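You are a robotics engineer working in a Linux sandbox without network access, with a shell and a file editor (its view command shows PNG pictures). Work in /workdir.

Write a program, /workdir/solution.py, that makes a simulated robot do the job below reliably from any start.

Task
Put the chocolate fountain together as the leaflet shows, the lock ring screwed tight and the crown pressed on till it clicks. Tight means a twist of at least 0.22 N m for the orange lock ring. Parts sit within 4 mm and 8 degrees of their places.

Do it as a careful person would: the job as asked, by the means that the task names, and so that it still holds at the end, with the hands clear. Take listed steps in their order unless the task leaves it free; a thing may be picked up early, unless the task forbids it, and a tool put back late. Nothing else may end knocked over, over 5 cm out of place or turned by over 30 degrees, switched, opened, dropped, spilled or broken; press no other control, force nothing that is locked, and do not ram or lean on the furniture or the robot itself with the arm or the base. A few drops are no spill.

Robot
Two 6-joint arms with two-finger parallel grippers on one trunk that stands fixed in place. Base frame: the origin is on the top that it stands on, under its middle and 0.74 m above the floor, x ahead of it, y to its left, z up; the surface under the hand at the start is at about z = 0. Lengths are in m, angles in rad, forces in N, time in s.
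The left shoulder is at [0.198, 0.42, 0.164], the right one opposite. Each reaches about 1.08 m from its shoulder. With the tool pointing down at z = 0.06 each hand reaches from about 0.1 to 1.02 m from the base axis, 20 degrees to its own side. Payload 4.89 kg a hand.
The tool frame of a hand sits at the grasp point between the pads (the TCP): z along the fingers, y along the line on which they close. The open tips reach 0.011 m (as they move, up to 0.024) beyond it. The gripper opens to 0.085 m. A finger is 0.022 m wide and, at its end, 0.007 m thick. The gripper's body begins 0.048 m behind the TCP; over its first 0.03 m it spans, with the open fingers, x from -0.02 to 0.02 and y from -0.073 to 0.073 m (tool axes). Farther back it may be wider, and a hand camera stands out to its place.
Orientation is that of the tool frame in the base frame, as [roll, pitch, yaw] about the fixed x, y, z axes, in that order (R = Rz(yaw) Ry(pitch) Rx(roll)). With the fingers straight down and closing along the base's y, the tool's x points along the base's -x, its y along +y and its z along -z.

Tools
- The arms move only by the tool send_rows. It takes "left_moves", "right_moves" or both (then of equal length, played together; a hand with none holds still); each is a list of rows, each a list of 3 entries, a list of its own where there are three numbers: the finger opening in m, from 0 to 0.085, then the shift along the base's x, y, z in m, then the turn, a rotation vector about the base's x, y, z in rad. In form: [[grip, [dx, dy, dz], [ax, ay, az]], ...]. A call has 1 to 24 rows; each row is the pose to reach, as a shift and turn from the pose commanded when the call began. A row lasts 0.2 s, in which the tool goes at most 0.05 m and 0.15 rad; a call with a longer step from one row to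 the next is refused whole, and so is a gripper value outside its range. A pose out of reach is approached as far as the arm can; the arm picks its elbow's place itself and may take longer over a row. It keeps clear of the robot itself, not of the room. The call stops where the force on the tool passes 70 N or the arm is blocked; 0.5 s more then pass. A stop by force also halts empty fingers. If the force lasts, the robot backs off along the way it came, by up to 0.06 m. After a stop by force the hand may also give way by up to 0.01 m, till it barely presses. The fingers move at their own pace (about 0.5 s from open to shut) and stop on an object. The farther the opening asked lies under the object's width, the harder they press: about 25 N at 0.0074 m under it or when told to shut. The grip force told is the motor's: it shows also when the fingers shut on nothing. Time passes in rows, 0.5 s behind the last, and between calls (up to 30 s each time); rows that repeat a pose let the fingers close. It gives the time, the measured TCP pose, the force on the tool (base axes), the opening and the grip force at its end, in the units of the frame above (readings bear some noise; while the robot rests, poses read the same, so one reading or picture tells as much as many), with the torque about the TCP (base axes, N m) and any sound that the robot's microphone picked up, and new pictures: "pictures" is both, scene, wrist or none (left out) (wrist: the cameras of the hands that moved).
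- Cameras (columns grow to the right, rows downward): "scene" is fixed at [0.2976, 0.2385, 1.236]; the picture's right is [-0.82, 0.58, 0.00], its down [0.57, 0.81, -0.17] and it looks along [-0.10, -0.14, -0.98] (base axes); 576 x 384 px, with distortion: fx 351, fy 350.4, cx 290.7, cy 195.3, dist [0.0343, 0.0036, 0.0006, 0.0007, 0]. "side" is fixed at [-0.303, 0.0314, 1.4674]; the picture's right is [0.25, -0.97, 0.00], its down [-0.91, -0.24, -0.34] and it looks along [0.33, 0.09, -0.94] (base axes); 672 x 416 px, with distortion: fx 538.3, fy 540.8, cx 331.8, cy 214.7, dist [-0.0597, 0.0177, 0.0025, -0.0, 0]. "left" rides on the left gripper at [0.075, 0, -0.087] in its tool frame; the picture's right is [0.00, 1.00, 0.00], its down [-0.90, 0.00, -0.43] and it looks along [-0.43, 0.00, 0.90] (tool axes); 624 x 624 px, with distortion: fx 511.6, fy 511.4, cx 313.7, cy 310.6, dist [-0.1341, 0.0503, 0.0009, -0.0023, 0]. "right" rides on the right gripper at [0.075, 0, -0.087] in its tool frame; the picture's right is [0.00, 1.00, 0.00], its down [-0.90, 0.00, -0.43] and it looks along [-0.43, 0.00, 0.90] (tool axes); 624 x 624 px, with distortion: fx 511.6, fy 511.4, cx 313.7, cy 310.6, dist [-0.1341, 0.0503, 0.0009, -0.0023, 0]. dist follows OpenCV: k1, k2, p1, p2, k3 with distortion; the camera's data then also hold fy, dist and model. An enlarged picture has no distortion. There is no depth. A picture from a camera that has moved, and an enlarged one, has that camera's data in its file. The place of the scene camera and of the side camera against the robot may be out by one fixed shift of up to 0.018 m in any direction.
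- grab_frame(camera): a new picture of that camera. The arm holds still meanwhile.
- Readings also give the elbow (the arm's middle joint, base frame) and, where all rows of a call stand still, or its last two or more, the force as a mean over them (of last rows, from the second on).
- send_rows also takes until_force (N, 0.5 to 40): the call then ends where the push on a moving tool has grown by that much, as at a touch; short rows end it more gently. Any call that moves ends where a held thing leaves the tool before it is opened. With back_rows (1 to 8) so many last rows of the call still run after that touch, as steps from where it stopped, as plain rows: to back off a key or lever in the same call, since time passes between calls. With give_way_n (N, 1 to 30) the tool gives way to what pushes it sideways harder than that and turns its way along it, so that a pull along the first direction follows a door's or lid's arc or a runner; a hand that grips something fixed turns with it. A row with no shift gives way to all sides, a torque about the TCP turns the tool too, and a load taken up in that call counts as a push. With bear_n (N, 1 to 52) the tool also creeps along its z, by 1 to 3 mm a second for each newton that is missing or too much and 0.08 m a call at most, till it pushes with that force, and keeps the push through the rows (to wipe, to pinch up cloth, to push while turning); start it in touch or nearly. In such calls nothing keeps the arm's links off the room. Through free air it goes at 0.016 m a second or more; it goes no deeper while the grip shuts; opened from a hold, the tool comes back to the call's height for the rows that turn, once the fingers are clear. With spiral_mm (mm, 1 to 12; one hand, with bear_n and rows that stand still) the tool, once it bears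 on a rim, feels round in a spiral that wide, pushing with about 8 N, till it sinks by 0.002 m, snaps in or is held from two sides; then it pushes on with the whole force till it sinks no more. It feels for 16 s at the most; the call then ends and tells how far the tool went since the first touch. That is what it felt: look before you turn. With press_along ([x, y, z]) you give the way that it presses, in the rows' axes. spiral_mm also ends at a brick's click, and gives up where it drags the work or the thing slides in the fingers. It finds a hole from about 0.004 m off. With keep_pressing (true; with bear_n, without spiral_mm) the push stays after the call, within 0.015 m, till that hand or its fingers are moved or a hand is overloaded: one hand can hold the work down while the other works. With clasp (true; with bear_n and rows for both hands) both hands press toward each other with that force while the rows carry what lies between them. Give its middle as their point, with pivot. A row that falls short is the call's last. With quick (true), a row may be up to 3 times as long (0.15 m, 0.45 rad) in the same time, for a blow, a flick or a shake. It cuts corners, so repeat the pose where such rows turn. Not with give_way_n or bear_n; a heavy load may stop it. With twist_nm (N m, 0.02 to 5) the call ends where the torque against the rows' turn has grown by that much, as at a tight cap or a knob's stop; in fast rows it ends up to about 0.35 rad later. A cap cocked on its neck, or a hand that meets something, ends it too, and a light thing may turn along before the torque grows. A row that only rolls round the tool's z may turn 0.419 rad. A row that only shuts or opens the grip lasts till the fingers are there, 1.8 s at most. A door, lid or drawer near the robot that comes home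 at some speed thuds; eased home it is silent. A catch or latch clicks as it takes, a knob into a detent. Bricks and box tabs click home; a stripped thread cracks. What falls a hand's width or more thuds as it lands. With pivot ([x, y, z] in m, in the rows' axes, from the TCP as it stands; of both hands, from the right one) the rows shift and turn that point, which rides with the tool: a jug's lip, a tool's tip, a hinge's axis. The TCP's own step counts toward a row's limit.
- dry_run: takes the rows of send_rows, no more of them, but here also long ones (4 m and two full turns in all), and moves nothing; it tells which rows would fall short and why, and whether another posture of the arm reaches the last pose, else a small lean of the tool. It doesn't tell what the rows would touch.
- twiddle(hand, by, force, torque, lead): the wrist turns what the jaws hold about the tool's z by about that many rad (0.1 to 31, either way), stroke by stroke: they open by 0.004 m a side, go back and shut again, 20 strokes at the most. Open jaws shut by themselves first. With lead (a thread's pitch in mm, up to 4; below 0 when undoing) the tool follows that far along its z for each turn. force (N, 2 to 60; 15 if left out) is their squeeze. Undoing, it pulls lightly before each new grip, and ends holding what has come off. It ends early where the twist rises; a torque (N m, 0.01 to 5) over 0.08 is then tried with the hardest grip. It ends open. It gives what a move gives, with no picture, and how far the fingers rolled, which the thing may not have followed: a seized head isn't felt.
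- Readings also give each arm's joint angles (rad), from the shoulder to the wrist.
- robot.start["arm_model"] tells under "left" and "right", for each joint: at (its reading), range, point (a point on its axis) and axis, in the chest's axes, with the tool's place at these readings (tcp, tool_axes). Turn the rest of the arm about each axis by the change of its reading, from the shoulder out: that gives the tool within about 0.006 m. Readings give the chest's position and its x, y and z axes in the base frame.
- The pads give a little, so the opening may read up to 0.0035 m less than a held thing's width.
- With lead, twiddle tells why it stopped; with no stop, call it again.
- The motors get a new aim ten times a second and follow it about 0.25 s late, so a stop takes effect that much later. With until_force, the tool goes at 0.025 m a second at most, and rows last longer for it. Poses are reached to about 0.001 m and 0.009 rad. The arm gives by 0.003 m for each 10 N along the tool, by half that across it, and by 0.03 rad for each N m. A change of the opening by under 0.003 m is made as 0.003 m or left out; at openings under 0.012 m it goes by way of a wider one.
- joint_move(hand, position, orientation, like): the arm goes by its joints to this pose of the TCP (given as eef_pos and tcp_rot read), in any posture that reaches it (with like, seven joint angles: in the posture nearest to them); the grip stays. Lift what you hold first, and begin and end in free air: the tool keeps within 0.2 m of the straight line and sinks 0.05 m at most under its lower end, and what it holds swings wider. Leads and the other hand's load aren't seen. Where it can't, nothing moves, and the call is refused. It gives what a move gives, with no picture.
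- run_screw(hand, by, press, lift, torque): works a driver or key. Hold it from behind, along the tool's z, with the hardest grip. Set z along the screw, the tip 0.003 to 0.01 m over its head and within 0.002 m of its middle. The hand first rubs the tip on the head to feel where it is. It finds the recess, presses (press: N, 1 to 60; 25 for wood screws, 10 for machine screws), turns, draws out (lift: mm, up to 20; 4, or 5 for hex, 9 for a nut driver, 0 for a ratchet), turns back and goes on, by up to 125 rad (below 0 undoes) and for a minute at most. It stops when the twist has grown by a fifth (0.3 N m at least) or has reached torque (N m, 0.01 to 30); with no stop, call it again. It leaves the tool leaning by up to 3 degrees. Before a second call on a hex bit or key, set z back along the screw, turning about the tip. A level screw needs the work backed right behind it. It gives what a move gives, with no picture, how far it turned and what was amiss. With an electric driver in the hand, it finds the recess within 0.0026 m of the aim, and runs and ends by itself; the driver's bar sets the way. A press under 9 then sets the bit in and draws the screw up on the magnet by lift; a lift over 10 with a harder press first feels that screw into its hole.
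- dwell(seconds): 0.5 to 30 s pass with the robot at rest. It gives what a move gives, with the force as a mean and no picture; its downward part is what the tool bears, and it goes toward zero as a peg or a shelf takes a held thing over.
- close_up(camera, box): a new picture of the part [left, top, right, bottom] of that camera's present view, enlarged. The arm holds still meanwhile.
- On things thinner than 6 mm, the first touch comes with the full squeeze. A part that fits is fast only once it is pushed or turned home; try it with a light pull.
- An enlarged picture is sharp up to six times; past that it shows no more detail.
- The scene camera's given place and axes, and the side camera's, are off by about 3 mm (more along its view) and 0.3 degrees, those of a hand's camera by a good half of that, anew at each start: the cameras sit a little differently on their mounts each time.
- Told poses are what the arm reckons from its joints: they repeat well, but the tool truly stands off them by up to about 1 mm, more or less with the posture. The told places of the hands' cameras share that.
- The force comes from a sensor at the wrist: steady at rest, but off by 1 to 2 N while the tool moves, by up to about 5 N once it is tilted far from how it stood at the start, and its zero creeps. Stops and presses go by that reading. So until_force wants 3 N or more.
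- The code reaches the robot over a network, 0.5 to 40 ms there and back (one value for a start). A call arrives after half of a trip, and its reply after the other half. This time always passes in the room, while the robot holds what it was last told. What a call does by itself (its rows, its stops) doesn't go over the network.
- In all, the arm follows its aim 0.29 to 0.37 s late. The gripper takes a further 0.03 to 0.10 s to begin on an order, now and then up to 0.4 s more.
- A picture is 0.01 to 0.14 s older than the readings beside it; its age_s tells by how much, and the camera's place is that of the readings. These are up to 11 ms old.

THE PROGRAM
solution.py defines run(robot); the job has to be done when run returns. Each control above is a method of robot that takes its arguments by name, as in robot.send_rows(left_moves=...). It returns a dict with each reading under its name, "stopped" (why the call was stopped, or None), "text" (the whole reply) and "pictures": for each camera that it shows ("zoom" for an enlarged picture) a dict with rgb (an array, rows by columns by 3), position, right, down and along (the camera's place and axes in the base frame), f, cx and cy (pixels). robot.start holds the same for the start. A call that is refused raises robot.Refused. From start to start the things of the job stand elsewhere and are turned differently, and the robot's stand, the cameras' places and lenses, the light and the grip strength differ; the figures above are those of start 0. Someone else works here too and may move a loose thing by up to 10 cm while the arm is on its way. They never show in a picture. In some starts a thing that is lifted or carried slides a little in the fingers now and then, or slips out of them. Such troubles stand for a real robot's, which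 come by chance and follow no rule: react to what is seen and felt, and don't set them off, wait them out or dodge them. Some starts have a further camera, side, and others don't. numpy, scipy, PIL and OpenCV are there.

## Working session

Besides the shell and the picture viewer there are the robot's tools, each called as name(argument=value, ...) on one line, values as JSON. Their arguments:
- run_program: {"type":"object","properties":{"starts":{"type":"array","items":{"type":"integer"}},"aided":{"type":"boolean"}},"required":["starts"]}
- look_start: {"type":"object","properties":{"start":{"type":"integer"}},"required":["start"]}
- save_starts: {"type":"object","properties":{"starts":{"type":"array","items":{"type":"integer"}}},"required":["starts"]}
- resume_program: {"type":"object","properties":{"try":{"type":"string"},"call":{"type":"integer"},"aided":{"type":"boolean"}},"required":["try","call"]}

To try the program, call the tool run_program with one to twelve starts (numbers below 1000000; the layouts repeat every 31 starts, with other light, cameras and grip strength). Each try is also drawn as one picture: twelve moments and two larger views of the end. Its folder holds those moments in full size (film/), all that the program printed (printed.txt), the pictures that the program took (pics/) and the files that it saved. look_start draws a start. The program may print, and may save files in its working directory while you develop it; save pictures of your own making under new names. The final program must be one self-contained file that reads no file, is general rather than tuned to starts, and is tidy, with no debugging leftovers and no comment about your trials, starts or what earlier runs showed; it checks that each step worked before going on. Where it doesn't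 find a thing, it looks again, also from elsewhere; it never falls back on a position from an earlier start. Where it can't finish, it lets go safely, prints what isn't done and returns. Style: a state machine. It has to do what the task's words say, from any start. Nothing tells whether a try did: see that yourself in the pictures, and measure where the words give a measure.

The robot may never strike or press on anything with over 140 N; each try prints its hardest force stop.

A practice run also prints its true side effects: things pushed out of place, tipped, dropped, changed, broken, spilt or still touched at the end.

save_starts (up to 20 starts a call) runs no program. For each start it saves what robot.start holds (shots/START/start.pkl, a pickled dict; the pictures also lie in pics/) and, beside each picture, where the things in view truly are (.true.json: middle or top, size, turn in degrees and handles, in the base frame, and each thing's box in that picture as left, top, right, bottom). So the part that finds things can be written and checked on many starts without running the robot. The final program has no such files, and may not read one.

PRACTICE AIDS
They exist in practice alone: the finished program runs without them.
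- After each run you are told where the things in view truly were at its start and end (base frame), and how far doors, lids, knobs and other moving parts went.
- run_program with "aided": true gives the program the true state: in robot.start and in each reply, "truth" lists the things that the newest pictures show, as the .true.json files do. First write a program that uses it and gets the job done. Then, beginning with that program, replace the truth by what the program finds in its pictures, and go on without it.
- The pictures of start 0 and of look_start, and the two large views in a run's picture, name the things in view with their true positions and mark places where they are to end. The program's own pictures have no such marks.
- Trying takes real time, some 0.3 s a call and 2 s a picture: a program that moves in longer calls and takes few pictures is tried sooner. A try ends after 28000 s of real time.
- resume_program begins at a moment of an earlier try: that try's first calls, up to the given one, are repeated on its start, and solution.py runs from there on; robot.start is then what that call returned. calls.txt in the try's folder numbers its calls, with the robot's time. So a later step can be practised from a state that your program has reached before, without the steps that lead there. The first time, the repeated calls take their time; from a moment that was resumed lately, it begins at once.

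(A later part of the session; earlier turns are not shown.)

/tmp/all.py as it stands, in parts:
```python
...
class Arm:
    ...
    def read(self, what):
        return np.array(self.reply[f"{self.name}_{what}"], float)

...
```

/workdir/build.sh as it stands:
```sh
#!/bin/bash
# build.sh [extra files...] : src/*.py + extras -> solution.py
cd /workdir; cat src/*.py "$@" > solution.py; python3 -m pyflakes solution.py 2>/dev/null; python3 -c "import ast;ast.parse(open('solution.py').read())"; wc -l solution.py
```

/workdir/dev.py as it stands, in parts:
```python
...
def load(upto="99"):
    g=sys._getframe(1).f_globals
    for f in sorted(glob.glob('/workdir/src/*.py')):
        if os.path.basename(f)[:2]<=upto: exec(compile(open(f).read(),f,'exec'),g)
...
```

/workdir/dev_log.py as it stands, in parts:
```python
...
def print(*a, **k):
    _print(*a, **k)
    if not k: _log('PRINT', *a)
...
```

run_program(starts=[628,631,632,634,635,636,637,638,639,640,641,642], aided=false)

```text
start 628: the program ran to its end; ended at 608 s after 219 calls; force stops 0; side effects: none; picture: runs/029_start628/film.png
truly, at the start (base frame, m): fountain base middle [0.407, 0.215, 0.046], turned -88.0 degrees; fountain basin middle [0.369, 0.45, 0.016], turned 16.0 degrees; white auger middle [0.404, -0.026, 0.082], turned -97.0 degrees; fountain column middle [0.501, -0.088, 0.071], turned 15.0 degrees; large tier middle [0.281, -0.038, 0.018], turned 3.0 degrees; medium tier middle [0.382, -0.301, 0.017], turned 133.0 degrees; small tier middle [0.116, -0.058, 0.015], turned -75.0 degrees; orange lock ring middle [0.179, 0.486, 0.007], turned 5.0 degrees; purple crown middle [0.234, 0.216, 0.012], turned 139.0 degrees; drying block middle [0.409, 0.01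, 0.015], turned -97.0 degrees; milk pan middle [0.68, -0.36, 0.049], turned -90.0 degrees; leaflet middle [0.666, 0.233, 0.133], turned -82.0 degrees
truly, at the end (base frame, m): fountain base middle [0.405, 0.215, 0.046], turned -95.0 degrees; fountain basin middle [0.405, 0.215, 0.071], turned -52.0 degrees; white auger middle [0.405, 0.215, 0.134], turned -66.0 degrees; fountain column middle [0.405, 0.215, 0.143], turned 45.0 degrees; large tier middle [0.405, 0.215, 0.121], turned 29.0 degrees; medium tier middle [0.405, 0.215, 0.154], turned 177.0 degrees; small tier middle [0.405, 0.215, 0.184], turned -15.0 degrees; orange lock ring middle [0.405, 0.215, 0.084], turned -88.0 degrees; purple crown middle [0.405, 0.215, 0.216], turned 139.0 degrees
basin: the fingers met something on their way down
basin: it is not where it was
basin: fitted (+0.5 mm, 0.2 degrees of lean)
lock ring: fitted (+0.0 mm, 0.9 degrees of lean)
auger: fitted (-0.1 mm, 0.2 degrees of lean)
column: fitted (-0.5 mm, 0.2 degrees of lean)
large tier: the left arm was stopped: stopped in row 7 (left hand): the held thing left the tool; the commanded pose is now the measured one
large tier: the left arm was stopped: stopped in row 5 (left hand): the held thing left the tool; the commanded pose is now the measured one
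large tier: fitted (+1.0 mm, 1.0 degrees of lean)
medium tier: fitted (+0.6 mm, 0.5 degrees of lean)
small tier: fitted (+0.8 mm, 0.5 degrees of lean)
crown: fitted (+0.4 mm, 0.1 degrees of lean)
The fountain is put together.

start 631: the program ran to its end; ended at 548 s after 196 calls; force stops 0; side effects: none; picture: runs/029_start631/film.png
truly, at the start (base frame, m): fountain base middle [0.351, -0.013, 0.046], turned -87.0 degrees; fountain basin middle [0.341, 0.212, 0.016], turned -107.0 degrees; white auger middle [0.375, -0.249, 0.082], turned -102.0 degrees; fountain column middle [0.502, -0.241, 0.071], turned -59.0 degrees; large tier middle [0.162, -0.179, 0.018], turned -111.0 degrees; medium tier middle [0.433, -0.414, 0.017], turned -145.0 degrees; small tier middle [0.236, -0.352, 0.015], turned -89.0 degrees; orange lock ring middle [0.006, 0.283, 0.007], turned 79.0 degrees; purple crown middle [0.121, 0.159, 0.012], turned 27.0 degrees; leaflet middle [0.614, 0.095, 0.133], turned -98.0 degrees; milk pan middle [0.63, -0.56, 0.049], turned -90.0 degrees; drying block middle [0.383, -0.214, 0.015], turned -102.0 degrees
truly, at the end (base frame, m): fountain base middle [0.35, -0.011, 0.046], turned -95.0 degrees; fountain basin middle [0.35, -0.011, 0.071], turned -130.0 degrees; white auger middle [0.35, -0.011, 0.134], turned -73.0 degrees; fountain column middle [0.351, -0.011, 0.143], turned -28.0 degrees; large tier middle [0.35, -0.011, 0.121], turned -96.0 degrees; medium tier middle [0.351, -0.011, 0.155], turned -85.0 degrees; small tier middle [0.351, -0.011, 0.184], turned -44.0 degrees; orange lock ring middle [0.35, -0.011, 0.084], turned 80.0 degrees; purple crown middle [0.351, -0.011, 0.216], turned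 27.0 degrees; milk pan middle [0.63, -0.56, 0.049], turned -90.0 degrees
basin: fitted (-0.5 mm, 0.0 degrees of lean)
lock ring: fitted (+0.0 mm, 0.5 degrees of lean)
auger: fitted (-0.8 mm, 5.7 degrees of lean)
column: fitted (-0.0 mm, 0.3 degrees of lean)
large tier: fitted (+0.0 mm, 0.8 degrees of lean)
medium tier: fitted (+0.2 mm, 0.2 degrees of lean)
small tier: fitted (+0.8 mm, 0.2 degrees of lean)
crown: fitted (+0.1 mm, 0.2 degrees of lean)
The fountain is put together.

start 632: the program ran to its end; ended at 660 s after 246 calls; force stops 0; side effects: none; picture: runs/029_start632/film.png
truly, at the start (base frame, m): fountain base middle [0.301, 0.043, 0.046], turned 102.0 degrees; fountain basin middle [0.414, 0.374, 0.016], turned -11.0 degrees; white auger middle [0.526, -0.106, 0.082], turned -67.0 degrees; fountain column middle [0.42, 0.209, 0.071], turned -150.0 degrees; large tier middle [0.312, -0.179, 0.018], turned -81.0 degrees; medium tier middle [0.514, -0.304, 0.017], turned -132.0 degrees; small tier middle [0.265, -0.327, 0.015], turned -122.0 degrees; orange lock ring middle [0.202, 0.504, 0.007], turned 111.0 degrees; purple crown middle [0.23, 0.327, 0.012], turned -168.0 degrees; leaflet middle [0.681, 0.094, 0.133], turned -91.0 degrees; milk pan middle [0.68, -0.51, 0.049], turned -90.0 degrees; drying block middle [0.512, -0.073, 0.015], turned -67.0 degrees
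truly, at the end (base frame, m): fountain base middle [0.301, 0.045, 0.046], turned 100.0 degrees; fountain basin middle [0.301, 0.045, 0.071], turned -73.0 degrees; white auger middle [0.301, 0.045, 0.134], turned -66.0 degrees; fountain column middle [0.3, 0.045, 0.143], turned -179.0 degrees; large tier middle [0.301, 0.045, 0.121], turned -66.0 degrees; medium tier middle [0.3, 0.045, 0.154], turned -116.0 degrees; small tier middle [0.3, 0.045, 0.184], turned -75.0 degrees; orange lock ring middle [0.301, 0.045, 0.084], turned 13.0 degrees; purple crown middle [0.3, 0.045, 0.216], turned 148.0 degrees
basin: fitted (+0.4 mm, 0.2 degrees of lean)
lock ring: fitted (-0.1 mm, 0.4 degrees of lean)
auger: fitted (-0.1 mm, 0.2 degrees of lean)
column: fitted (+0.3 mm, 0.3 degrees of lean)
large tier: fitted (+0.5 mm, 0.4 degrees of lean)
medium tier: fitted (+1.1 mm, 0.2 degrees of lean)
small tier: the right arm was stopped: stopped in row 5 (right hand): the held thing left the tool; the commanded pose is now the measured one
small tier: the right arm was stopped: stopped in row 5 (right hand): the held thing left the tool; the commanded pose is now the measured one
small tier: the right arm was stopped: stopped in row 6 (right hand): the held thing left the tool; the commanded pose is now the measured one
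small tier: the right arm was stopped: stopped in row 5 (right hand): the held thing left the tool; the commanded pose is now the measured one
small tier: fitted (+0.9 mm, 0.3 degrees of lean)
crown: fitted (+0.3 mm, 0.3 degrees of lean)
The fountain is put together.

start 634: the program ran to its end; ended at 553 s after 201 calls; force stops 0; side effects: none; picture: runs/029_start634/film.png
truly, at the start (base frame, m): fountain base middle [0.435, 0.201, 0.046], turned -170.0 degrees; fountain basin middle [0.197, 0.206, 0.016], turned -81.0 degrees; white auger middle [0.456, -0.132, 0.082], turned -109.0 degrees; fountain column middle [0.178, 0.065, 0.071], turned 103.0 degrees; large tier middle [0.295, -0.021, 0.018], turned -90.0 degrees; medium tier middle [0.403, -0.27, 0.017], turned -17.0 degrees; small tier middle [0.158, -0.21, 0.015], turned 12.0 degrees; orange lock ring middle [0.317, 0.432, 0.007], turned 21.0 degrees; purple crown middle [0.442, 0.398, 0.012], turned 39.0 degrees; leaflet middle [0.679, 0.03, 0.133], turned -96.0 degrees; drying block middle [0.468, -0.098, 0.015], turned -109.0 degrees; milk pan middle [0.68, -0.41, 0.049], turned -90.0 degrees
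truly, at the end (base frame, m): fountain base middle [0.434, 0.201, 0.046], turned -176.0 degrees; fountain basin middle [0.434, 0.202, 0.071], turned -72.0 degrees; white auger middle [0.434, 0.202, 0.134], turned -79.0 degrees; fountain column middle [0.434, 0.202, 0.143], turned 148.0 degrees; large tier middle [0.434, 0.202, 0.121], turned -60.0 degrees; medium tier middle [0.434, 0.202, 0.154], turned 29.0 degrees; small tier middle [0.434, 0.202, 0.184], turned 28.0 degrees; orange lock ring middle [0.434, 0.201, 0.084], turned -18.0 degrees; purple crown middle [0.434, 0.202, 0.216], turned 9.0 degrees
basin: fitted (+0.0 mm, 0.3 degrees of lean)
lock ring: it is not where it was
lock ring: fitted (+0.0 mm, 0.7 degrees of lean)
auger: fitted (-0.2 mm, 0.1 degrees of lean)
column: fitted (+0.3 mm, 0.1 degrees of lean)
large tier: fitted (+0.4 mm, 0.4 degrees of lean)
medium tier: fitted (+0.2 mm, 0.2 degrees of lean)
small tier: fitted (+0.2 mm, 0.7 degrees of lean)
crown: fitted (+0.1 mm, 0.2 degrees of lean)
The fountain is put together.

start 635: the program ran to its end; ended at 535 s after 189 calls; force stops 0; side effects: none; picture: runs/029_start635/film.png
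truly, at the start (base frame, m): fountain base middle [0.258, 0.04, 0.046], turned 124.0 degrees; fountain basin middle [0.422, 0.388, 0.016], turned -176.0 degrees; white auger middle [0.5, -0.186, 0.082], turned -90.0 degrees; fountain column middle [0.405, -0.022, 0.071], turned 75.0 degrees; large tier middle [0.328, -0.185, 0.018], turned -95.0 degrees; medium tier middle [0.339, -0.382, 0.017], turned 161.0 degrees; small tier middle [0.113, -0.173, 0.015], turned -52.0 degrees; orange lock ring middle [0.414, 0.104, 0.007], turned 0.0 degrees; purple crown middle [0.408, 0.199, 0.012], turned -143.0 degrees; leaflet middle [0.691, -0.064, 0.133], turned -84.0 degrees; milk pan middle [0.68, -0.51, 0.049], turned -90.0 degrees; drying block middle [0.5, -0.15, 0.015], turned -90.0 degrees
truly, at the end (base frame, m): fountain base middle [0.258, 0.041, 0.046], turned 118.0 degrees; fountain basin middle [0.258, 0.041, 0.071], turned 118.0 degrees; white auger middle [0.257, 0.041, 0.134], turned -91.0 degrees; fountain column middle [0.258, 0.041, 0.143], turned 75.0 degrees; large tier middle [0.258, 0.041, 0.121], turned -111.0 degrees; medium tier middle [0.258, 0.041, 0.155], turned 176.0 degrees; small tier middle [0.258, 0.041, 0.184], turned -53.0 degrees; orange lock ring middle [0.258, 0.041, 0.084], turned -29.0 degrees; purple crown middle [0.258, 0.041, 0.216], turned -143.0 degrees
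basin: fitted (-0.3 mm, 0.1 degrees of lean)
lock ring: fitted (-1.0 mm, 0.7 degrees of lean)
auger: fitted (+0.4 mm, 5.6 degrees of lean)
column: fitted (-0.2 mm, 0.3 degrees of lean)
large tier: fitted (+0.2 mm, 0.2 degrees of lean)
medium tier: fitted (+0.2 mm, 0.5 degrees of lean)
small tier: fitted (+0.6 mm, 0.4 degrees of lean)
crown: fitted (+0.4 mm, 0.3 degrees of lean)
The fountain is put together.

start 636: the program ran to its end; ended at 616 s after 217 calls; force stops 0; side effects: none; picture: runs/029_start636/film.png
truly, at the start (base frame, m): fountain base middle [0.438, 0.066, 0.046], turned 142.0 degrees; fountain basin middle [0.162, 0.116, 0.016], turned 101.0 degrees; white auger middle [0.458, -0.203, 0.082], turned -99.0 degrees; fountain column middle [0.234, -0.091, 0.071], turned -170.0 degrees; large tier middle [0.196, -0.255, 0.018], turned -99.0 degrees; medium tier middle [0.229, -0.501, 0.017], turned -79.0 degrees; small tier middle [0.599, -0.359, 0.015], turned 9.0 degrees; orange lock ring middle [0.291, 0.273, 0.007], turned -46.0 degrees; purple crown middle [0.389, 0.256, 0.012], turned -173.0 degrees; milk pan middle [0.68, -0.61, 0.049], turned -90.0 degrees; drying block middle [0.464, -0.168, 0.015], turned -99.0 degrees; leaflet middle [0.691, -0.047, 0.133], turned -97.0 degrees
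truly, at the end (base frame, m): fountain base middle [0.437, 0.067, 0.046], turned 134.0 degrees; fountain basin middle [0.436, 0.067, 0.071], turned 116.0 degrees; white auger middle [0.436, 0.067, 0.134], turned -75.0 degrees; fountain column middle [0.436, 0.066, 0.143], turned -140.0 degrees; large tier middle [0.436, 0.066, 0.121], turned -129.0 degrees; medium tier middle [0.436, 0.066, 0.155], turned 25.0 degrees; small tier middle [0.436, 0.066, 0.184], turned 53.0 degrees; orange lock ring middle [0.437, 0.067, 0.084], turned -79.0 degrees; purple crown middle [0.436, 0.066, 0.216], turned 173.0 degrees
basin: the fingers met something on their way down
basin: it is not where it was
basin: fitted (+0.6 mm, 0.1 degrees of lean)
lock ring: fitted (+0.0 mm, 0.8 degrees of lean)
auger: fitted (+1.3 mm, 6.2 degrees of lean)
column: fitted (+0.5 mm, 0.2 degrees of lean)
large tier: fitted (+0.4 mm, 0.8 degrees of lean)
medium tier: the right arm was stopped: stopped in row 7 (right hand): the held thing left the tool; the commanded pose is now the measured one
medium tier: fitted (+0.5 mm, 0.3 degrees of lean)
small tier: fitted (+0.6 mm, 0.5 degrees of lean)
crown: fitted (+0.7 mm, 0.2 degrees of lean)
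The fountain is put together.

start 637: the program ran to its end; ended at 558 s after 202 calls; force stops 0; side effects: none; picture: runs/029_start637/film.png
truly, at the start (base frame, m): fountain base middle [0.378, 0.142, 0.046], turned 104.0 degrees; fountain basin middle [0.294, 0.385, 0.016], turned -13.0 degrees; white auger middle [0.442, -0.09, 0.082], turned -80.0 degrees; fountain column middle [0.514, -0.251, 0.071], turned -89.0 degrees; large tier middle [0.301, -0.072, 0.018], turned -89.0 degrees; medium tier middle [0.385, -0.278, 0.017], turned 6.0 degrees; small tier middle [0.164, -0.127, 0.015], turned -9.0 degrees; orange lock ring middle [0.129, 0.564, 0.007], turned 40.0 degrees; purple crown middle [0.357, 0.548, 0.012], turned 144.0 degrees; drying block middle [0.436, -0.055, 0.015], turned -80.0 degrees; leaflet middle [0.66, 0.183, 0.133], turned -75.0 degrees; milk pan middle [0.68, -0.41, 0.049], turned -90.0 degrees
truly, at the end (base frame, m): fountain base middle [0.378, 0.143, 0.046], turned 102.0 degrees; fountain basin middle [0.378, 0.143, 0.071], turned -60.0 degrees; white auger middle [0.378, 0.143, 0.134], turned -65.0 degrees; fountain column middle [0.377, 0.142, 0.143], turned -59.0 degrees; large tier middle [0.377, 0.143, 0.121], turned -60.0 degrees; medium tier middle [0.378, 0.142, 0.154], turned 32.0 degrees; small tier middle [0.378, 0.142, 0.184], turned -10.0 degrees; orange lock ring middle [0.378, 0.143, 0.084], turned -88.0 degrees; purple crown middle [0.377, 0.142, 0.216], turned 70.0 degrees
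basin: fitted (-0.1 mm, 0.0 degrees of lean)
lock ring: fitted (-0.9 mm, 0.9 degrees of lean)
auger: fitted (+1.4 mm, 0.9 degrees of lean)
column: fitted (+0.2 mm, 0.1 degrees of lean)
large tier: fitted (+0.2 mm, 1.0 degrees of lean)
medium tier: it is not where it was
medium tier: fitted (+0.1 mm, 0.4 degrees of lean)
small tier: fitted (+0.3 mm, 0.1 degrees of lean)
crown: fitted (-0.1 mm, 0.3 degrees of lean)
The fountain is put together.

start 638: the program ran to its end; ended at 614 s after 231 calls; force stops 0; side effects: none; picture: runs/029_start638/film.png
truly, at the start (base frame, m): fountain base middle [0.332, 0.053, 0.046], turned -79.0 degrees; fountain basin middle [0.478, 0.297, 0.016], turned 135.0 degrees; white auger middle [0.483, -0.272, 0.082], turned -79.0 degrees; fountain column middle [0.543, -0.385, 0.019], turned -153.0 degrees; large tier middle [0.327, -0.142, 0.018], turned -101.0 degrees; medium tier middle [0.503, -0.473, 0.017], turned 123.0 degrees; small tier middle [0.118, -0.236, 0.015], turned 81.0 degrees; orange lock ring middle [0.155, 0.089, 0.007], turned 62.0 degrees; purple crown middle [0.148, 0.263, 0.012], turned 150.0 degrees; drying block middle [0.476, -0.236, 0.015], turned -79.0 degrees; leaflet middle [0.671, -0.137, 0.133], turned -85.0 degrees; milk pan middle [0.68, -0.61, 0.049], turned -90.0 degrees
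truly, at the end (base frame, m): fountain base middle [0.332, 0.053, 0.046], turned -84.0 degrees; fountain basin middle [0.332, 0.053, 0.071], turned 130.0 degrees; white auger middle [0.332, 0.053, 0.134], turned -43.0 degrees; fountain column middle [0.332, 0.054, 0.143], turned -62.0 degrees; large tier middle [0.332, 0.054, 0.121], turned -86.0 degrees; medium tier middle [0.332, 0.054, 0.155], turned -162.0 degrees; small tier middle [0.332, 0.054, 0.184], turned 80.0 degrees; orange lock ring middle [0.332, 0.053, 0.084], turned 35.0 degrees; purple crown middle [0.332, 0.054, 0.216], turned 148.0 degrees
basin: fitted (+1.0 mm, 0.2 degrees of lean)
lock ring: it stuck 8 mm above its seat
lock ring: fitted (-0.2 mm, 0.7 degrees of lean)
auger: fitted (+0.6 mm, 0.7 degrees of lean)
column: fitted (+0.8 mm, 0.2 degrees of lean)
large tier: fitted (+1.1 mm, 0.5 degrees of lean)
medium tier: fitted (+1.5 mm, 0.2 degrees of lean)
small tier: fitted (+1.1 mm, 0.5 degrees of lean)
crown: it stuck 9 mm above its seat
crown: fitted (+0.1 mm, 0.3 degrees of lean)
The fountain is put together.

start 639: the program ran to its end; ended at 549 s after 194 calls; force stops 0; side effects: none; picture: runs/029_start639/film.png
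truly, at the start (base frame, m): fountain base middle [0.448, 0.026, 0.046], turned 176.0 degrees; fountain basin middle [0.389, 0.244, 0.016], turned 127.0 degrees; white auger middle [0.405, -0.193, 0.082], turned -98.0 degrees; fountain column middle [0.162, 0.035, 0.071], turned 167.0 degrees; large tier middle [0.258, -0.129, 0.018], turned 88.0 degrees; medium tier middle [0.404, -0.356, 0.017], turned 19.0 degrees; small tier middle [0.117, -0.259, 0.015], turned 159.0 degrees; orange lock ring middle [0.24, 0.045, 0.007], turned -57.0 degrees; purple crown middle [0.145, 0.294, 0.012], turned -87.0 degrees; milk pan middle [0.68, -0.51, 0.049], turned -90.0 degrees; leaflet middle [0.67, -0.069, 0.133], turned -89.0 degrees; drying block middle [0.41, -0.158, 0.015], turned -98.0 degrees
truly, at the end (base frame, m): fountain base middle [0.447, 0.026, 0.046], turned 170.0 degrees; fountain basin middle [0.446, 0.025, 0.071], turned 105.0 degrees; white auger middle [0.446, 0.026, 0.134], turned -84.0 degrees; fountain column middle [0.447, 0.026, 0.143], turned 137.0 degrees; large tier middle [0.447, 0.026, 0.121], turned 87.0 degrees; medium tier middle [0.447, 0.026, 0.154], turned 70.0 degrees; small tier middle [0.447, 0.026, 0.184], turned 159.0 degrees; orange lock ring middle [0.447, 0.026, 0.084], turned -85.0 degrees; purple crown middle [0.447, 0.026, 0.216], turned -88.0 degrees
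basin: fitted (+0.2 mm, 0.2 degrees of lean)
lock ring: fitted (-0.6 mm, 0.8 degrees of lean)
auger: fitted (+0.6 mm, 5.6 degrees of lean)
column: fitted (-0.2 mm, 0.2 degrees of lean)
large tier: fitted (+0.5 mm, 0.3 degrees of lean)
medium tier: fitted (+0.4 mm, 0.6 degrees of lean)
small tier: fitted (+0.3 mm, 0.4 degrees of lean)
crown: fitted (+0.6 mm, 0.1 degrees of lean)
The fountain is put together.

start 640: the program ran to its end; ended at 554 s after 191 calls; force stops 0; side effects: none; picture: runs/029_start640/film.png
truly, at the start (base frame, m): fountain base middle [0.298, 0.054, 0.046], turned -37.0 degrees; fountain basin middle [0.276, 0.299, 0.016], turned 164.0 degrees; white auger middle [0.491, -0.076, 0.082], turned -85.0 degrees; fountain column middle [0.427, -0.191, 0.071], turned -57.0 degrees; large tier middle [0.276, -0.148, 0.018], turned -77.0 degrees; medium tier middle [0.399, -0.348, 0.017], turned 10.0 degrees; small tier middle [0.197, -0.291, 0.015], turned -85.0 degrees; orange lock ring middle [0.382, 0.502, 0.007], turned -43.0 degrees; purple crown middle [0.519, 0.205, 0.012], turned -148.0 degrees; leaflet middle [0.671, -0.078, 0.133], turned -96.0 degrees; drying block middle [0.487, -0.04, 0.015], turned -85.0 degrees; milk pan middle [0.68, -0.51, 0.049], turned -90.0 degrees
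truly, at the end (base frame, m): fountain base middle [0.297, 0.056, 0.046], turned -46.0 degrees; fountain basin middle [0.297, 0.056, 0.071], turned 109.0 degrees; white auger middle [0.296, 0.056, 0.134], turned -84.0 degrees; fountain column middle [0.296, 0.055, 0.143], turned -42.0 degrees; large tier middle [0.296, 0.055, 0.121], turned -61.0 degrees; medium tier middle [0.296, 0.055, 0.154], turned 26.0 degrees; small tier middle [0.296, 0.055, 0.184], turned -40.0 degrees; orange lock ring middle [0.297, 0.056, 0.084], turned -135.0 degrees; purple crown middle [0.296, 0.055, 0.216], turned -179.0 degrees
basin: fitted (+0.1 mm, 0.1 degrees of lean)
lock ring: fitted (-0.4 mm, 0.7 degrees of lean)
auger: fitted (-0.5 mm, 5.6 degrees of lean)
column: fitted (+0.3 mm, 0.1 degrees of lean)
large tier: fitted (+0.8 mm, 0.5 degrees of lean)
medium tier: fitted (-0.0 mm, 0.3 degrees of lean)
small tier: fitted (+0.9 mm, 0.3 degrees of lean)
crown: fitted (+0.5 mm, 0.0 degrees of lean)
The fountain is put together.

start 641: the program ran to its end; ended at 579 s after 218 calls; force stops 0; side effects: none; picture: runs/029_start641/film.png
truly, at the start (base frame, m): fountain base middle [0.452, 0.116, 0.046], turned -98.0 degrees; fountain basin middle [0.23, 0.246, 0.016], turned 117.0 degrees; white auger middle [0.458, -0.139, 0.082], turned -101.0 degrees; fountain column middle [0.471, -0.072, 0.077], turned -101.0 degrees; large tier middle [0.265, 0.009, 0.018], turned -88.0 degrees; medium tier middle [0.366, -0.3, 0.017], turned -48.0 degrees; small tier middle [0.215, -0.22, 0.015], turned 85.0 degrees; orange lock ring middle [0.369, 0.482, 0.007], turned -155.0 degrees; purple crown middle [0.498, 0.261, 0.012], turned -22.0 degrees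; milk pan middle [0.68, -0.41, 0.049], turned -90.0 degrees; leaflet middle [0.709, 0.127, 0.133], turned -92.0 degrees; drying block middle [0.465, -0.104, 0.015], turned -101.0 degrees
truly, at the end (base frame, m): fountain base middle [0.452, 0.116, 0.046], turned -101.0 degrees; fountain basin middle [0.451, 0.116, 0.071], turned 99.0 degrees; white auger middle [0.452, 0.117, 0.134], turned -87.0 degrees; fountain column middle [0.452, 0.116, 0.143], turned -89.0 degrees; large tier middle [0.451, 0.116, 0.121], turned -54.0 degrees; medium tier middle [0.452, 0.116, 0.154], turned -17.0 degrees; small tier middle [0.452, 0.116, 0.184], turned 116.0 degrees; orange lock ring middle [0.452, 0.116, 0.084], turned 134.0 degrees; purple crown middle [0.452, 0.116, 0.216], turned -22.0 degrees
basin: fitted (+0.1 mm, 0.1 degrees of lean)
lock ring: fitted (-0.3 mm, 0.7 degrees of lean)
auger: fitted (-0.4 mm, 5.6 degrees of lean)
column: the left arm was stopped: stopped in row 7 (left hand): the held thing left the tool; the commanded pose is now the measured one
column: fitted (+0.2 mm, 0.1 degrees of lean)
large tier: fitted (+0.7 mm, 1.2 degrees of lean)
medium tier: fitted (+0.5 mm, 0.3 degrees of lean)
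small tier: the right arm was stopped: stopped in row 4 (right hand): the held thing left the tool; the commanded pose is now the measured one
small tier: fitted (+0.2 mm, 0.2 degrees of lean)
crown: fitted (-0.4 mm, 0.1 degrees of lean)
The fountain is put together.

start 642: the program ran to its end; ended at 538 s after 189 calls; force stops 0; side effects: none; picture: runs/029_start642/film.png
truly, at the start (base frame, m): fountain base middle [0.281, 0.1, 0.046], turned -102.0 degrees; fountain basin middle [0.365, 0.293, 0.016], turned 3.0 degrees; white auger middle [0.439, -0.085, 0.082], turned -97.0 degrees; fountain column middle [0.434, 0.166, 0.071], turned -85.0 degrees; large tier middle [0.202, -0.1, 0.018], turned -99.0 degrees; medium tier middle [0.436, -0.243, 0.017], turned 148.0 degrees; small tier middle [0.22, -0.253, 0.015], turned 135.0 degrees; orange lock ring middle [0.441, 0.477, 0.007], turned 29.0 degrees; purple crown middle [0.14, 0.208, 0.012], turned -77.0 degrees; leaflet middle [0.673, 0.243, 0.133], turned -79.0 degrees; drying block middle [0.444, -0.049, 0.015], turned -97.0 degrees; milk pan middle [0.68, -0.41, 0.049], turned -90.0 degrees
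truly, at the end (base frame, m): fountain base middle [0.28, 0.101, 0.046], turned -105.0 degrees; fountain basin middle [0.281, 0.1, 0.071], turned -30.0 degrees; white auger middle [0.28, 0.1, 0.134], turned -98.0 degrees; fountain column middle [0.28, 0.101, 0.143], turned -100.0 degrees; large tier middle [0.28, 0.101, 0.121], turned -70.0 degrees; medium tier middle [0.28, 0.101, 0.154], turned 163.0 degrees; small tier middle [0.28, 0.101, 0.184], turned 179.0 degrees; orange lock ring middle [0.28, 0.101, 0.084], turned -39.0 degrees; purple crown middle [0.28, 0.101, 0.216], turned -76.0 degrees
basin: fitted (+0.3 mm, 0.1 degrees of lean)
lock ring: fitted (-1.0 mm, 0.6 degrees of lean)
auger: fitted (+0.6 mm, 0.5 degrees of lean)
column: fitted (-0.1 mm, 0.2 degrees of lean)
large tier: fitted (+0.4 mm, 0.6 degrees of lean)
medium tier: fitted (+0.5 mm, 0.5 degrees of lean)
small tier: fitted (+0.3 mm, 0.1 degrees of lean)
crown: fitted (+0.3 mm, 0.1 degrees of lean)
The fountain is put together.
```

```bash
cd /workdir && ls runs/029_start638 runs/029_start638/film | head -40; head -5 runs/029_start638/calls.txt | cut -c1-300; grep -n -i "twiddle" runs/029_start638/calls.txt | cut -c1-400; grep -c -i snap runs/029_start6*/calls.txt; grep -n -i "stop" runs/029_start638/calls.txt | cut -c1-260
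```

```text
runs/029_start638:
calls.txt
film
film.png
pics
printed.txt
solution.py

runs/029_start638/film:
00_0s.png
01_35s.png
02_68s.png
03_89s.png
04_118s.png
05_155s.png
06_195s.png
07_247s.png
08_362s.png
09_448s.png
10_524s.png
11_614s.png
1 3.7 s send_rows
2 6.5 s send_rows
3 11.9 s send_rows
4 12.7 s send_rows
5 23.2 s send_rows
100:100 324.6 s twiddle
runs/029_start628/calls.txt:0
runs/029_start631/calls.txt:0
runs/029_start632/calls.txt:0
runs/029_start634/calls.txt:0
runs/029_start635/calls.txt:0
runs/029_start636/calls.txt:0
runs/029_start637/calls.txt:0
runs/029_start638/calls.txt:0
runs/029_start639/calls.txt:0
runs/029_start640/calls.txt:0
runs/029_start641/calls.txt:0
runs/029_start642/calls.txt:0
```

View /workdir/runs/029_start638/film.png

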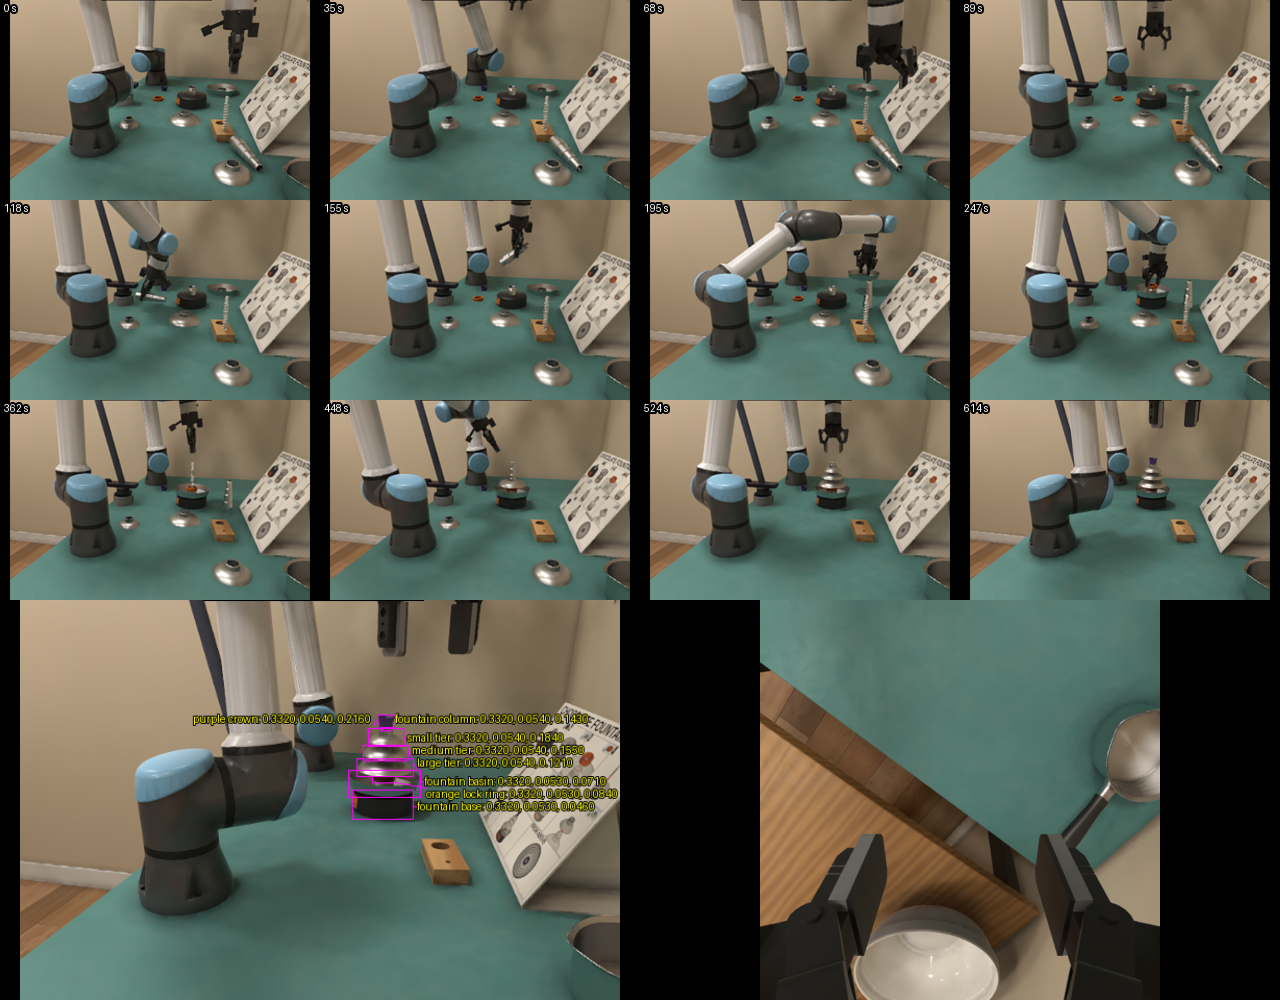

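```bash
cd /workdir && cp solution.py snap/final_029.py && ./build.sh dev_log.py
```

```text
2328 solution.py
```

run_program(starts=[638], aided=true)

```text
start 638: the program ran to its end; ended at 582 s after 218 calls; force stops 0; side effects: none; picture: runs/030_start638/film.png
truly, at the start (base frame, m): fountain base middle [0.332, 0.053, 0.046], turned -79.0 degrees; fountain basin middle [0.478, 0.297, 0.016], turned 135.0 degrees; white auger middle [0.483, -0.272, 0.082], turned -79.0 degrees; fountain column middle [0.543, -0.385, 0.019], turned -153.0 degrees; large tier middle [0.327, -0.142, 0.018], turned -101.0 degrees; medium tier middle [0.503, -0.473, 0.017], turned 123.0 degrees; small tier middle [0.118, -0.236, 0.015], turned 81.0 degrees; orange lock ring middle [0.155, 0.089, 0.007], turned 62.0 degrees; purple crown middle [0.148, 0.263, 0.012], turned 150.0 degrees; drying block middle [0.476, -0.236, 0.015], turned -79.0 degrees; leaflet middle [0.671, -0.137, 0.133], turned -85.0 degrees; milk pan middle [0.68, -0.61, 0.049], turned -90.0 degrees
truly, at the end (base frame, m): fountain base middle [0.332, 0.053, 0.046], turned -82.0 degrees; fountain basin middle [0.332, 0.054, 0.071], turned 131.0 degrees; white auger middle [0.331, 0.053, 0.134], turned -34.0 degrees; fountain column middle [0.332, 0.054, 0.143], turned 65.0 degrees; large tier middle [0.332, 0.054, 0.121], turned -101.0 degrees; medium tier middle [0.332, 0.053, 0.154], turned -157.0 degrees; small tier middle [0.332, 0.054, 0.184], turned 81.0 degrees; orange lock ring middle [0.332, 0.053, 0.084], turned 38.0 degrees; purple crown middle [0.332, 0.054, 0.216], turned 137.0 degrees
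basin: fitted (+0.9 mm, 0.2 degrees of lean)
lock ring: fitted (-0.1 mm, 0.7 degrees of lean)
auger: fitted (+0.3 mm, 5.1 degrees of lean)
column: fitted (+0.2 mm, 0.2 degrees of lean)
large tier: fitted (+1.1 mm, 0.7 degrees of lean)
medium tier: it is not where it was
medium tier: fitted (+0.7 mm, 0.5 degrees of lean)
small tier: fitted (+1.1 mm, 0.8 degrees of lean)
crown: fitted (+0.5 mm, 0.3 degrees of lean)
The fountain is put together.
```

```bash
cd /workdir && ls runs/029_start638/pics | tr '\n' ' ' | cut -c1-3000; echo; python3 -c "
import json,glob
f=sorted(glob.glob('runs/029_start638/pics/*.json'))[20];print(f,open(f).read()[:600])"; grep -n "^==\|measure_hold\|match_fountain" runs/030_start638/log.txt | cut -c1-190 | sed -n '28,62p'
```

```text
000_left.json 000_left.png 000_right.json 000_right.png 000_scene.json 000_scene.png 000_side.json 000_side.png 006_right.json 006_right.png 009_left.json 009_left.png 012_right.json 012_right.png 015_left.json 015_left.png 018_right.json 018_right.png 020_right.json 020_right.png 024_right.json 024_right.png 027_right.json 027_right.png 030_right.json 030_right.png 033_right.json 033_right.png 038_right.json 038_right.png 042_right.json 042_right.png 048_right.json 048_right.png 059_right.json 059_right.png 063_right.json 063_right.png 070_right.json 070_right.png 079_right.json 079_right.png 082_right.json 082_right.png 088_right.json 088_right.png 096_right.json 096_right.png 099_right.json 099_right.png 102_right.json 102_right.png 108_right.json 108_right.png 113_right.json 113_right.png 121_right.json 121_right.png 123_right.json 123_right.png 132_right.json 132_right.png 134_right.json 134_right.png 137_right.json 137_right.png 143_right.json 143_right.png 151_right.json 151_right.png 153_right.json 153_right.png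 156_right.json 156_right.png 162_right.json 162_right.png 173_right.json 173_right.png 175_right.json 175_right.png 178_right.json 178_right.png 184_right.json 184_right.png 193_right.json 193_right.png 195_right.json 195_right.png 198_right.json 198_right.png 203_right.json 203_right.png 211_right.json 211_right.png 215_right.json 215_right.png 218_right.json 218_right.png 223_right.json 223_right.png 231_right.json 231_right.png 235_left.json 235_left.png 237_left.json 237_left.png 240_left.json 240_left.png 242_left.json 242_left.png 245_left.json 245_left.png 248_left.json 248_left.png 253_left.json 253_left.png 259_left.json 259_left.png 266_left.json 266_left.png 268_left.json 268_left.png 

runs/029_start638/pics/079_right.json {"position": [0.4388, 0.2507, 0.2138], "right": [-0.7105, 0.7038, 0.0044], "down": [0.6754, 0.6801, 0.285], "along": [0.1977, 0.2054, -0.9586], "f": 511.6, "cx": 313.7, "cy": 310.6, "fy": 511.4, "dist": [-0.1341, 0.0503, 0.0009, -0.0023, 0], "model": "radial", "age_s": 0.088}
107:== align lock ring t=183.9 call=66 cpu=47 
109:   fit#18 measure_hold lock ring e=0.69 c=1.00 d=0.22 p=[360.4  24.8 142.3] moved=[-0.3 -0.3 -0.1] lean=1.1 true_err [ 0.4 -0.1  0.3] tilt 0
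110:   fit#19 match_fountain fountain e=0.65 c=0.97 d=0.13 p=[332.8  53.9   0.8] moved=[0.5 0.1 0.8] lean=0.0 true_err [0.8 0.9 0.8] tilt 0
111:== insert lock ring t=184.7 call=67 cpu=47 
117:== inspect lock ring t=193.9 call=72 cpu=47 
120:   fit#20 match_fountain fountain e=0.64 c=0.88 d=0.20 p=[332.1  54.    0.5] moved=[-0.7  0.1  0.5] lean=0.0 true_err [0.1 1.  0.5] tilt 0
122:== tighten lock ring t=198.1 call=74 cpu=48 
125:   fit#22 match_fountain fountain e=0.69 c=0.92 d=0.11 p=[332.8  53.4   0.8] moved=[ 0.7 -0.6  0.8] lean=0.0 true_err [0.8 0.4 0.8] tilt 0
132:== inspect lock ring t=269.9 call=81 cpu=48 
135:   fit#24 match_fountain fountain e=0.72 c=0.89 d=0.21 p=[331.7  53.5   0.5] moved=[-1.1  0.1  0.5] lean=0.0 true_err [-0.3  0.5  0.5] tilt 0
138:== choose lock ring t=273.2 call=83 cpu=49 
139:== approach auger t=273.2 call=83 cpu=50 right tilt 9 gap 0.012 at [ 0.479 -0.27   0.165] spot None
143:== reach auger t=278.3 call=85 cpu=50 
148:== grasp auger t=283.4 call=88 cpu=51 
152:== carry auger t=288.5 call=91 cpu=51 
154:== align auger t=292.1 call=92 cpu=51 
156:   fit#28 measure_hold auger e=0.71 c=0.47 d=0.41 p=[321.3  13.3 112.2] moved=[ 0.3 -0.2 -0.3] lean=0.1 true_err [ 0.4  0.3 -0.5] tilt 0
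157:   fit#29 match_fountain fountain e=0.77 c=0.94 d=0.23 p=[331.9  53.6   0.4] moved=[0.2 0.1 0.4] lean=0.0 true_err [-0.1  0.6  0.4] tilt 0
158:== insert auger t=292.9 call=93 cpu=51 
164:== inspect auger t=303.8 call=98 cpu=51 
167:   fit#30 match_fountain fountain e=0.71 c=0.75 d=0.30 p=[331.9  53.8   0.3] moved=[-0.1  0.2  0.3] lean=0.0 true_err [-0.1  0.8  0.3] tilt 0
171:   fit#32 match_fountain fountain e=0.71 c=0.82 d=0.31 p=[332.2  53.5   0.2] moved=[ 0.3 -0.3  0.2] lean=0.0 true_err [0.2 0.5 0.2] tilt 0
174:== choose auger t=312.5 call=102 cpu=55 
175:== approach column t=312.5 call=102 cpu=56 right tilt 9 gap 0.012 at [0.253 0.197 0.137] spot None
180:== reach column t=324.6 call=105 cpu=56 
185:== grasp column t=329.7 call=108 cpu=56 
189:== carry column t=334.8 call=111 cpu=56 
191:== align column t=337.3 call=112 cpu=56 
193:   fit#36 measure_hold column e=0.91 c=0.35 d=0.30 p=[323.4  70.6 229.3] moved=[0.8 0.  0.5] lean=0.2 true_err [0.1 0.5 0.3] tilt 0
194:   fit#37 match_fountain fountain e=0.65 c=0.88 d=0.32 p=[331.3  53.6   0.3] moved=[-0.9  0.1  0.3] lean=0.0 true_err [-0.7  0.6  0.3] tilt 0
195:== insert column t=338.1 call=113 cpu=57 
204:== inspect column t=356.9 call=121 cpu=57 
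207:   fit#38 match_fountain fountain e=0.83 c=0.82 d=0.28 p=[331.3  53.5   0. ] moved=[-0. -0.  0.] lean=0.0 true_err [-0.7  0.5  0. ] tilt 0
210:== choose column t=360.1 call=123 cpu=58 
211:== approach large tier t=360.1 call=123 cpu=59 right tilt -37 gap 0.012 at [ 0.333 -0.144  0.048] spot None
```

```bash
cd /workdir && python3 - <<'E'
import cv2,numpy as np,json
ids=['088_right','096_right','099_right','102_right','108_right','113_right','245_left','248_left','253_left','259_left','266_left','268_left']
ims=[]
for i in ids:
    im=cv2.resize(cv2.imread(f'runs/029_start638/pics/{i}.png'),(330,330),interpolation=cv2.INTER_AREA);cv2.putText(im,i,(3,14),0,.5,(0,255,255));ims.append(im)
    print(i,json.load(open(f'runs/029_start638/pics/{i}.json'))['position'])
cv2.imwrite('m.png',np.vstack([np.hstack(ims[i:i+4]) for i in (0,4,8)]))
E
```

```text
088_right [0.2706, -0.0076, 0.2707]
096_right [0.1492, 0.0039, 0.2574]
099_right [0.1038, 0.1199, 0.206]
102_right [0.1071, 0.1154, 0.1231]
108_right [0.271, 0.1148, 0.2643]
113_right [0.2734, 0.1145, 0.2653]
245_left [0.1376, 0.285, 0.2265]
248_left [0.1392, 0.2792, 0.1411]
253_left [0.3375, 0.0334, 0.3752]
259_left [0.3528, 0.0451, 0.3693]
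266_left [0.2825, 0.2367, 0.4009]
268_left [0.2811, 0.2359, 0.3395]
```

View /workdir/m.png

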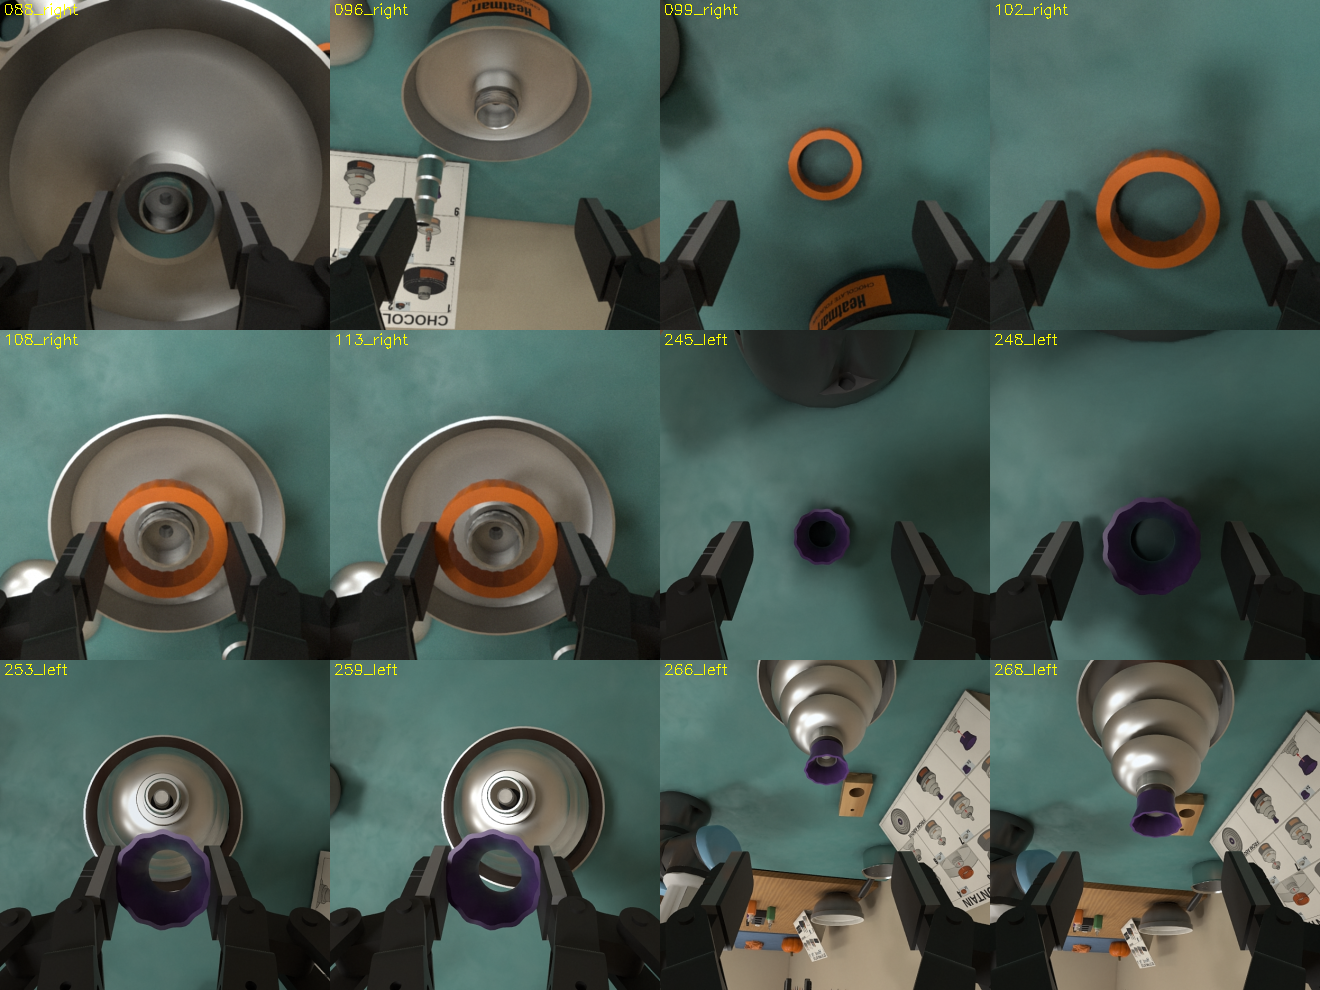

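```bash
cd /workdir && grep -h "twiddle" runs/030_start638/log.txt runs/028*/log.txt | cut -c1-700 | head -3; grep -h "heard" runs/030_start638/log.txt | cut -c1-400 | tail -3; grep -c "== press" runs/02[78]*/log.txt | grep -v ":0"
```

```text
  79 t=266.9 twiddle r  {'hand': 'right','by': 20,'force': 25,'torque': 0.35,'lead': 3.0} -> [332.5,53.4,100.1] [3.135,-0.002,-2.667] F[-0.1,0.0,-0.2] M[0.01,-0.02,0.0] w0.0673 g0.0 the twist at the wrist rose to the torque asked for {'fingers rolled': 12.584, 'strokes': 7}
  65 t=250.4 twiddle l  {'hand': 'left','by': 20,'force': 25,'torque': 0.35,'lead': 3.0} -> [235.3,163.3,99.6] [3.135,-0.005,2.318] F[0.2,-0.2,0.1] M[0.05,0.02,0.0] w0.0672 g0.0 the twist at the wrist rose to the torque asked for {'fingers rolled': 12.549, 'strokes': 7}
  65 t=251.8 twiddle l  {'hand': 'left','by': 20,'force': 25,'torque': 0.35,'lead': 3.0} -> [237.6,95.0,99.2] [3.14,0.009,2.138] F[0.2,0.1,0.2] M[0.0,0.04,0.03] w0.0663 g0.0 the twist at the wrist rose to the torque asked for {'fingers rolled': 12.497, 'strokes': 7}
  210 t=565.2  l9 [0,[0.1,0.1,-7.8]] {'until_force': 12} -> [333.1,47.1,231.1] [-2.937,-0.478,1.731] F[-1.3,0.2,7.2] M[-0.2,0.14,0.02] w0.0407 g36.6  {'heard': 'snap'}
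runs/028_start381/log.txt:1
```

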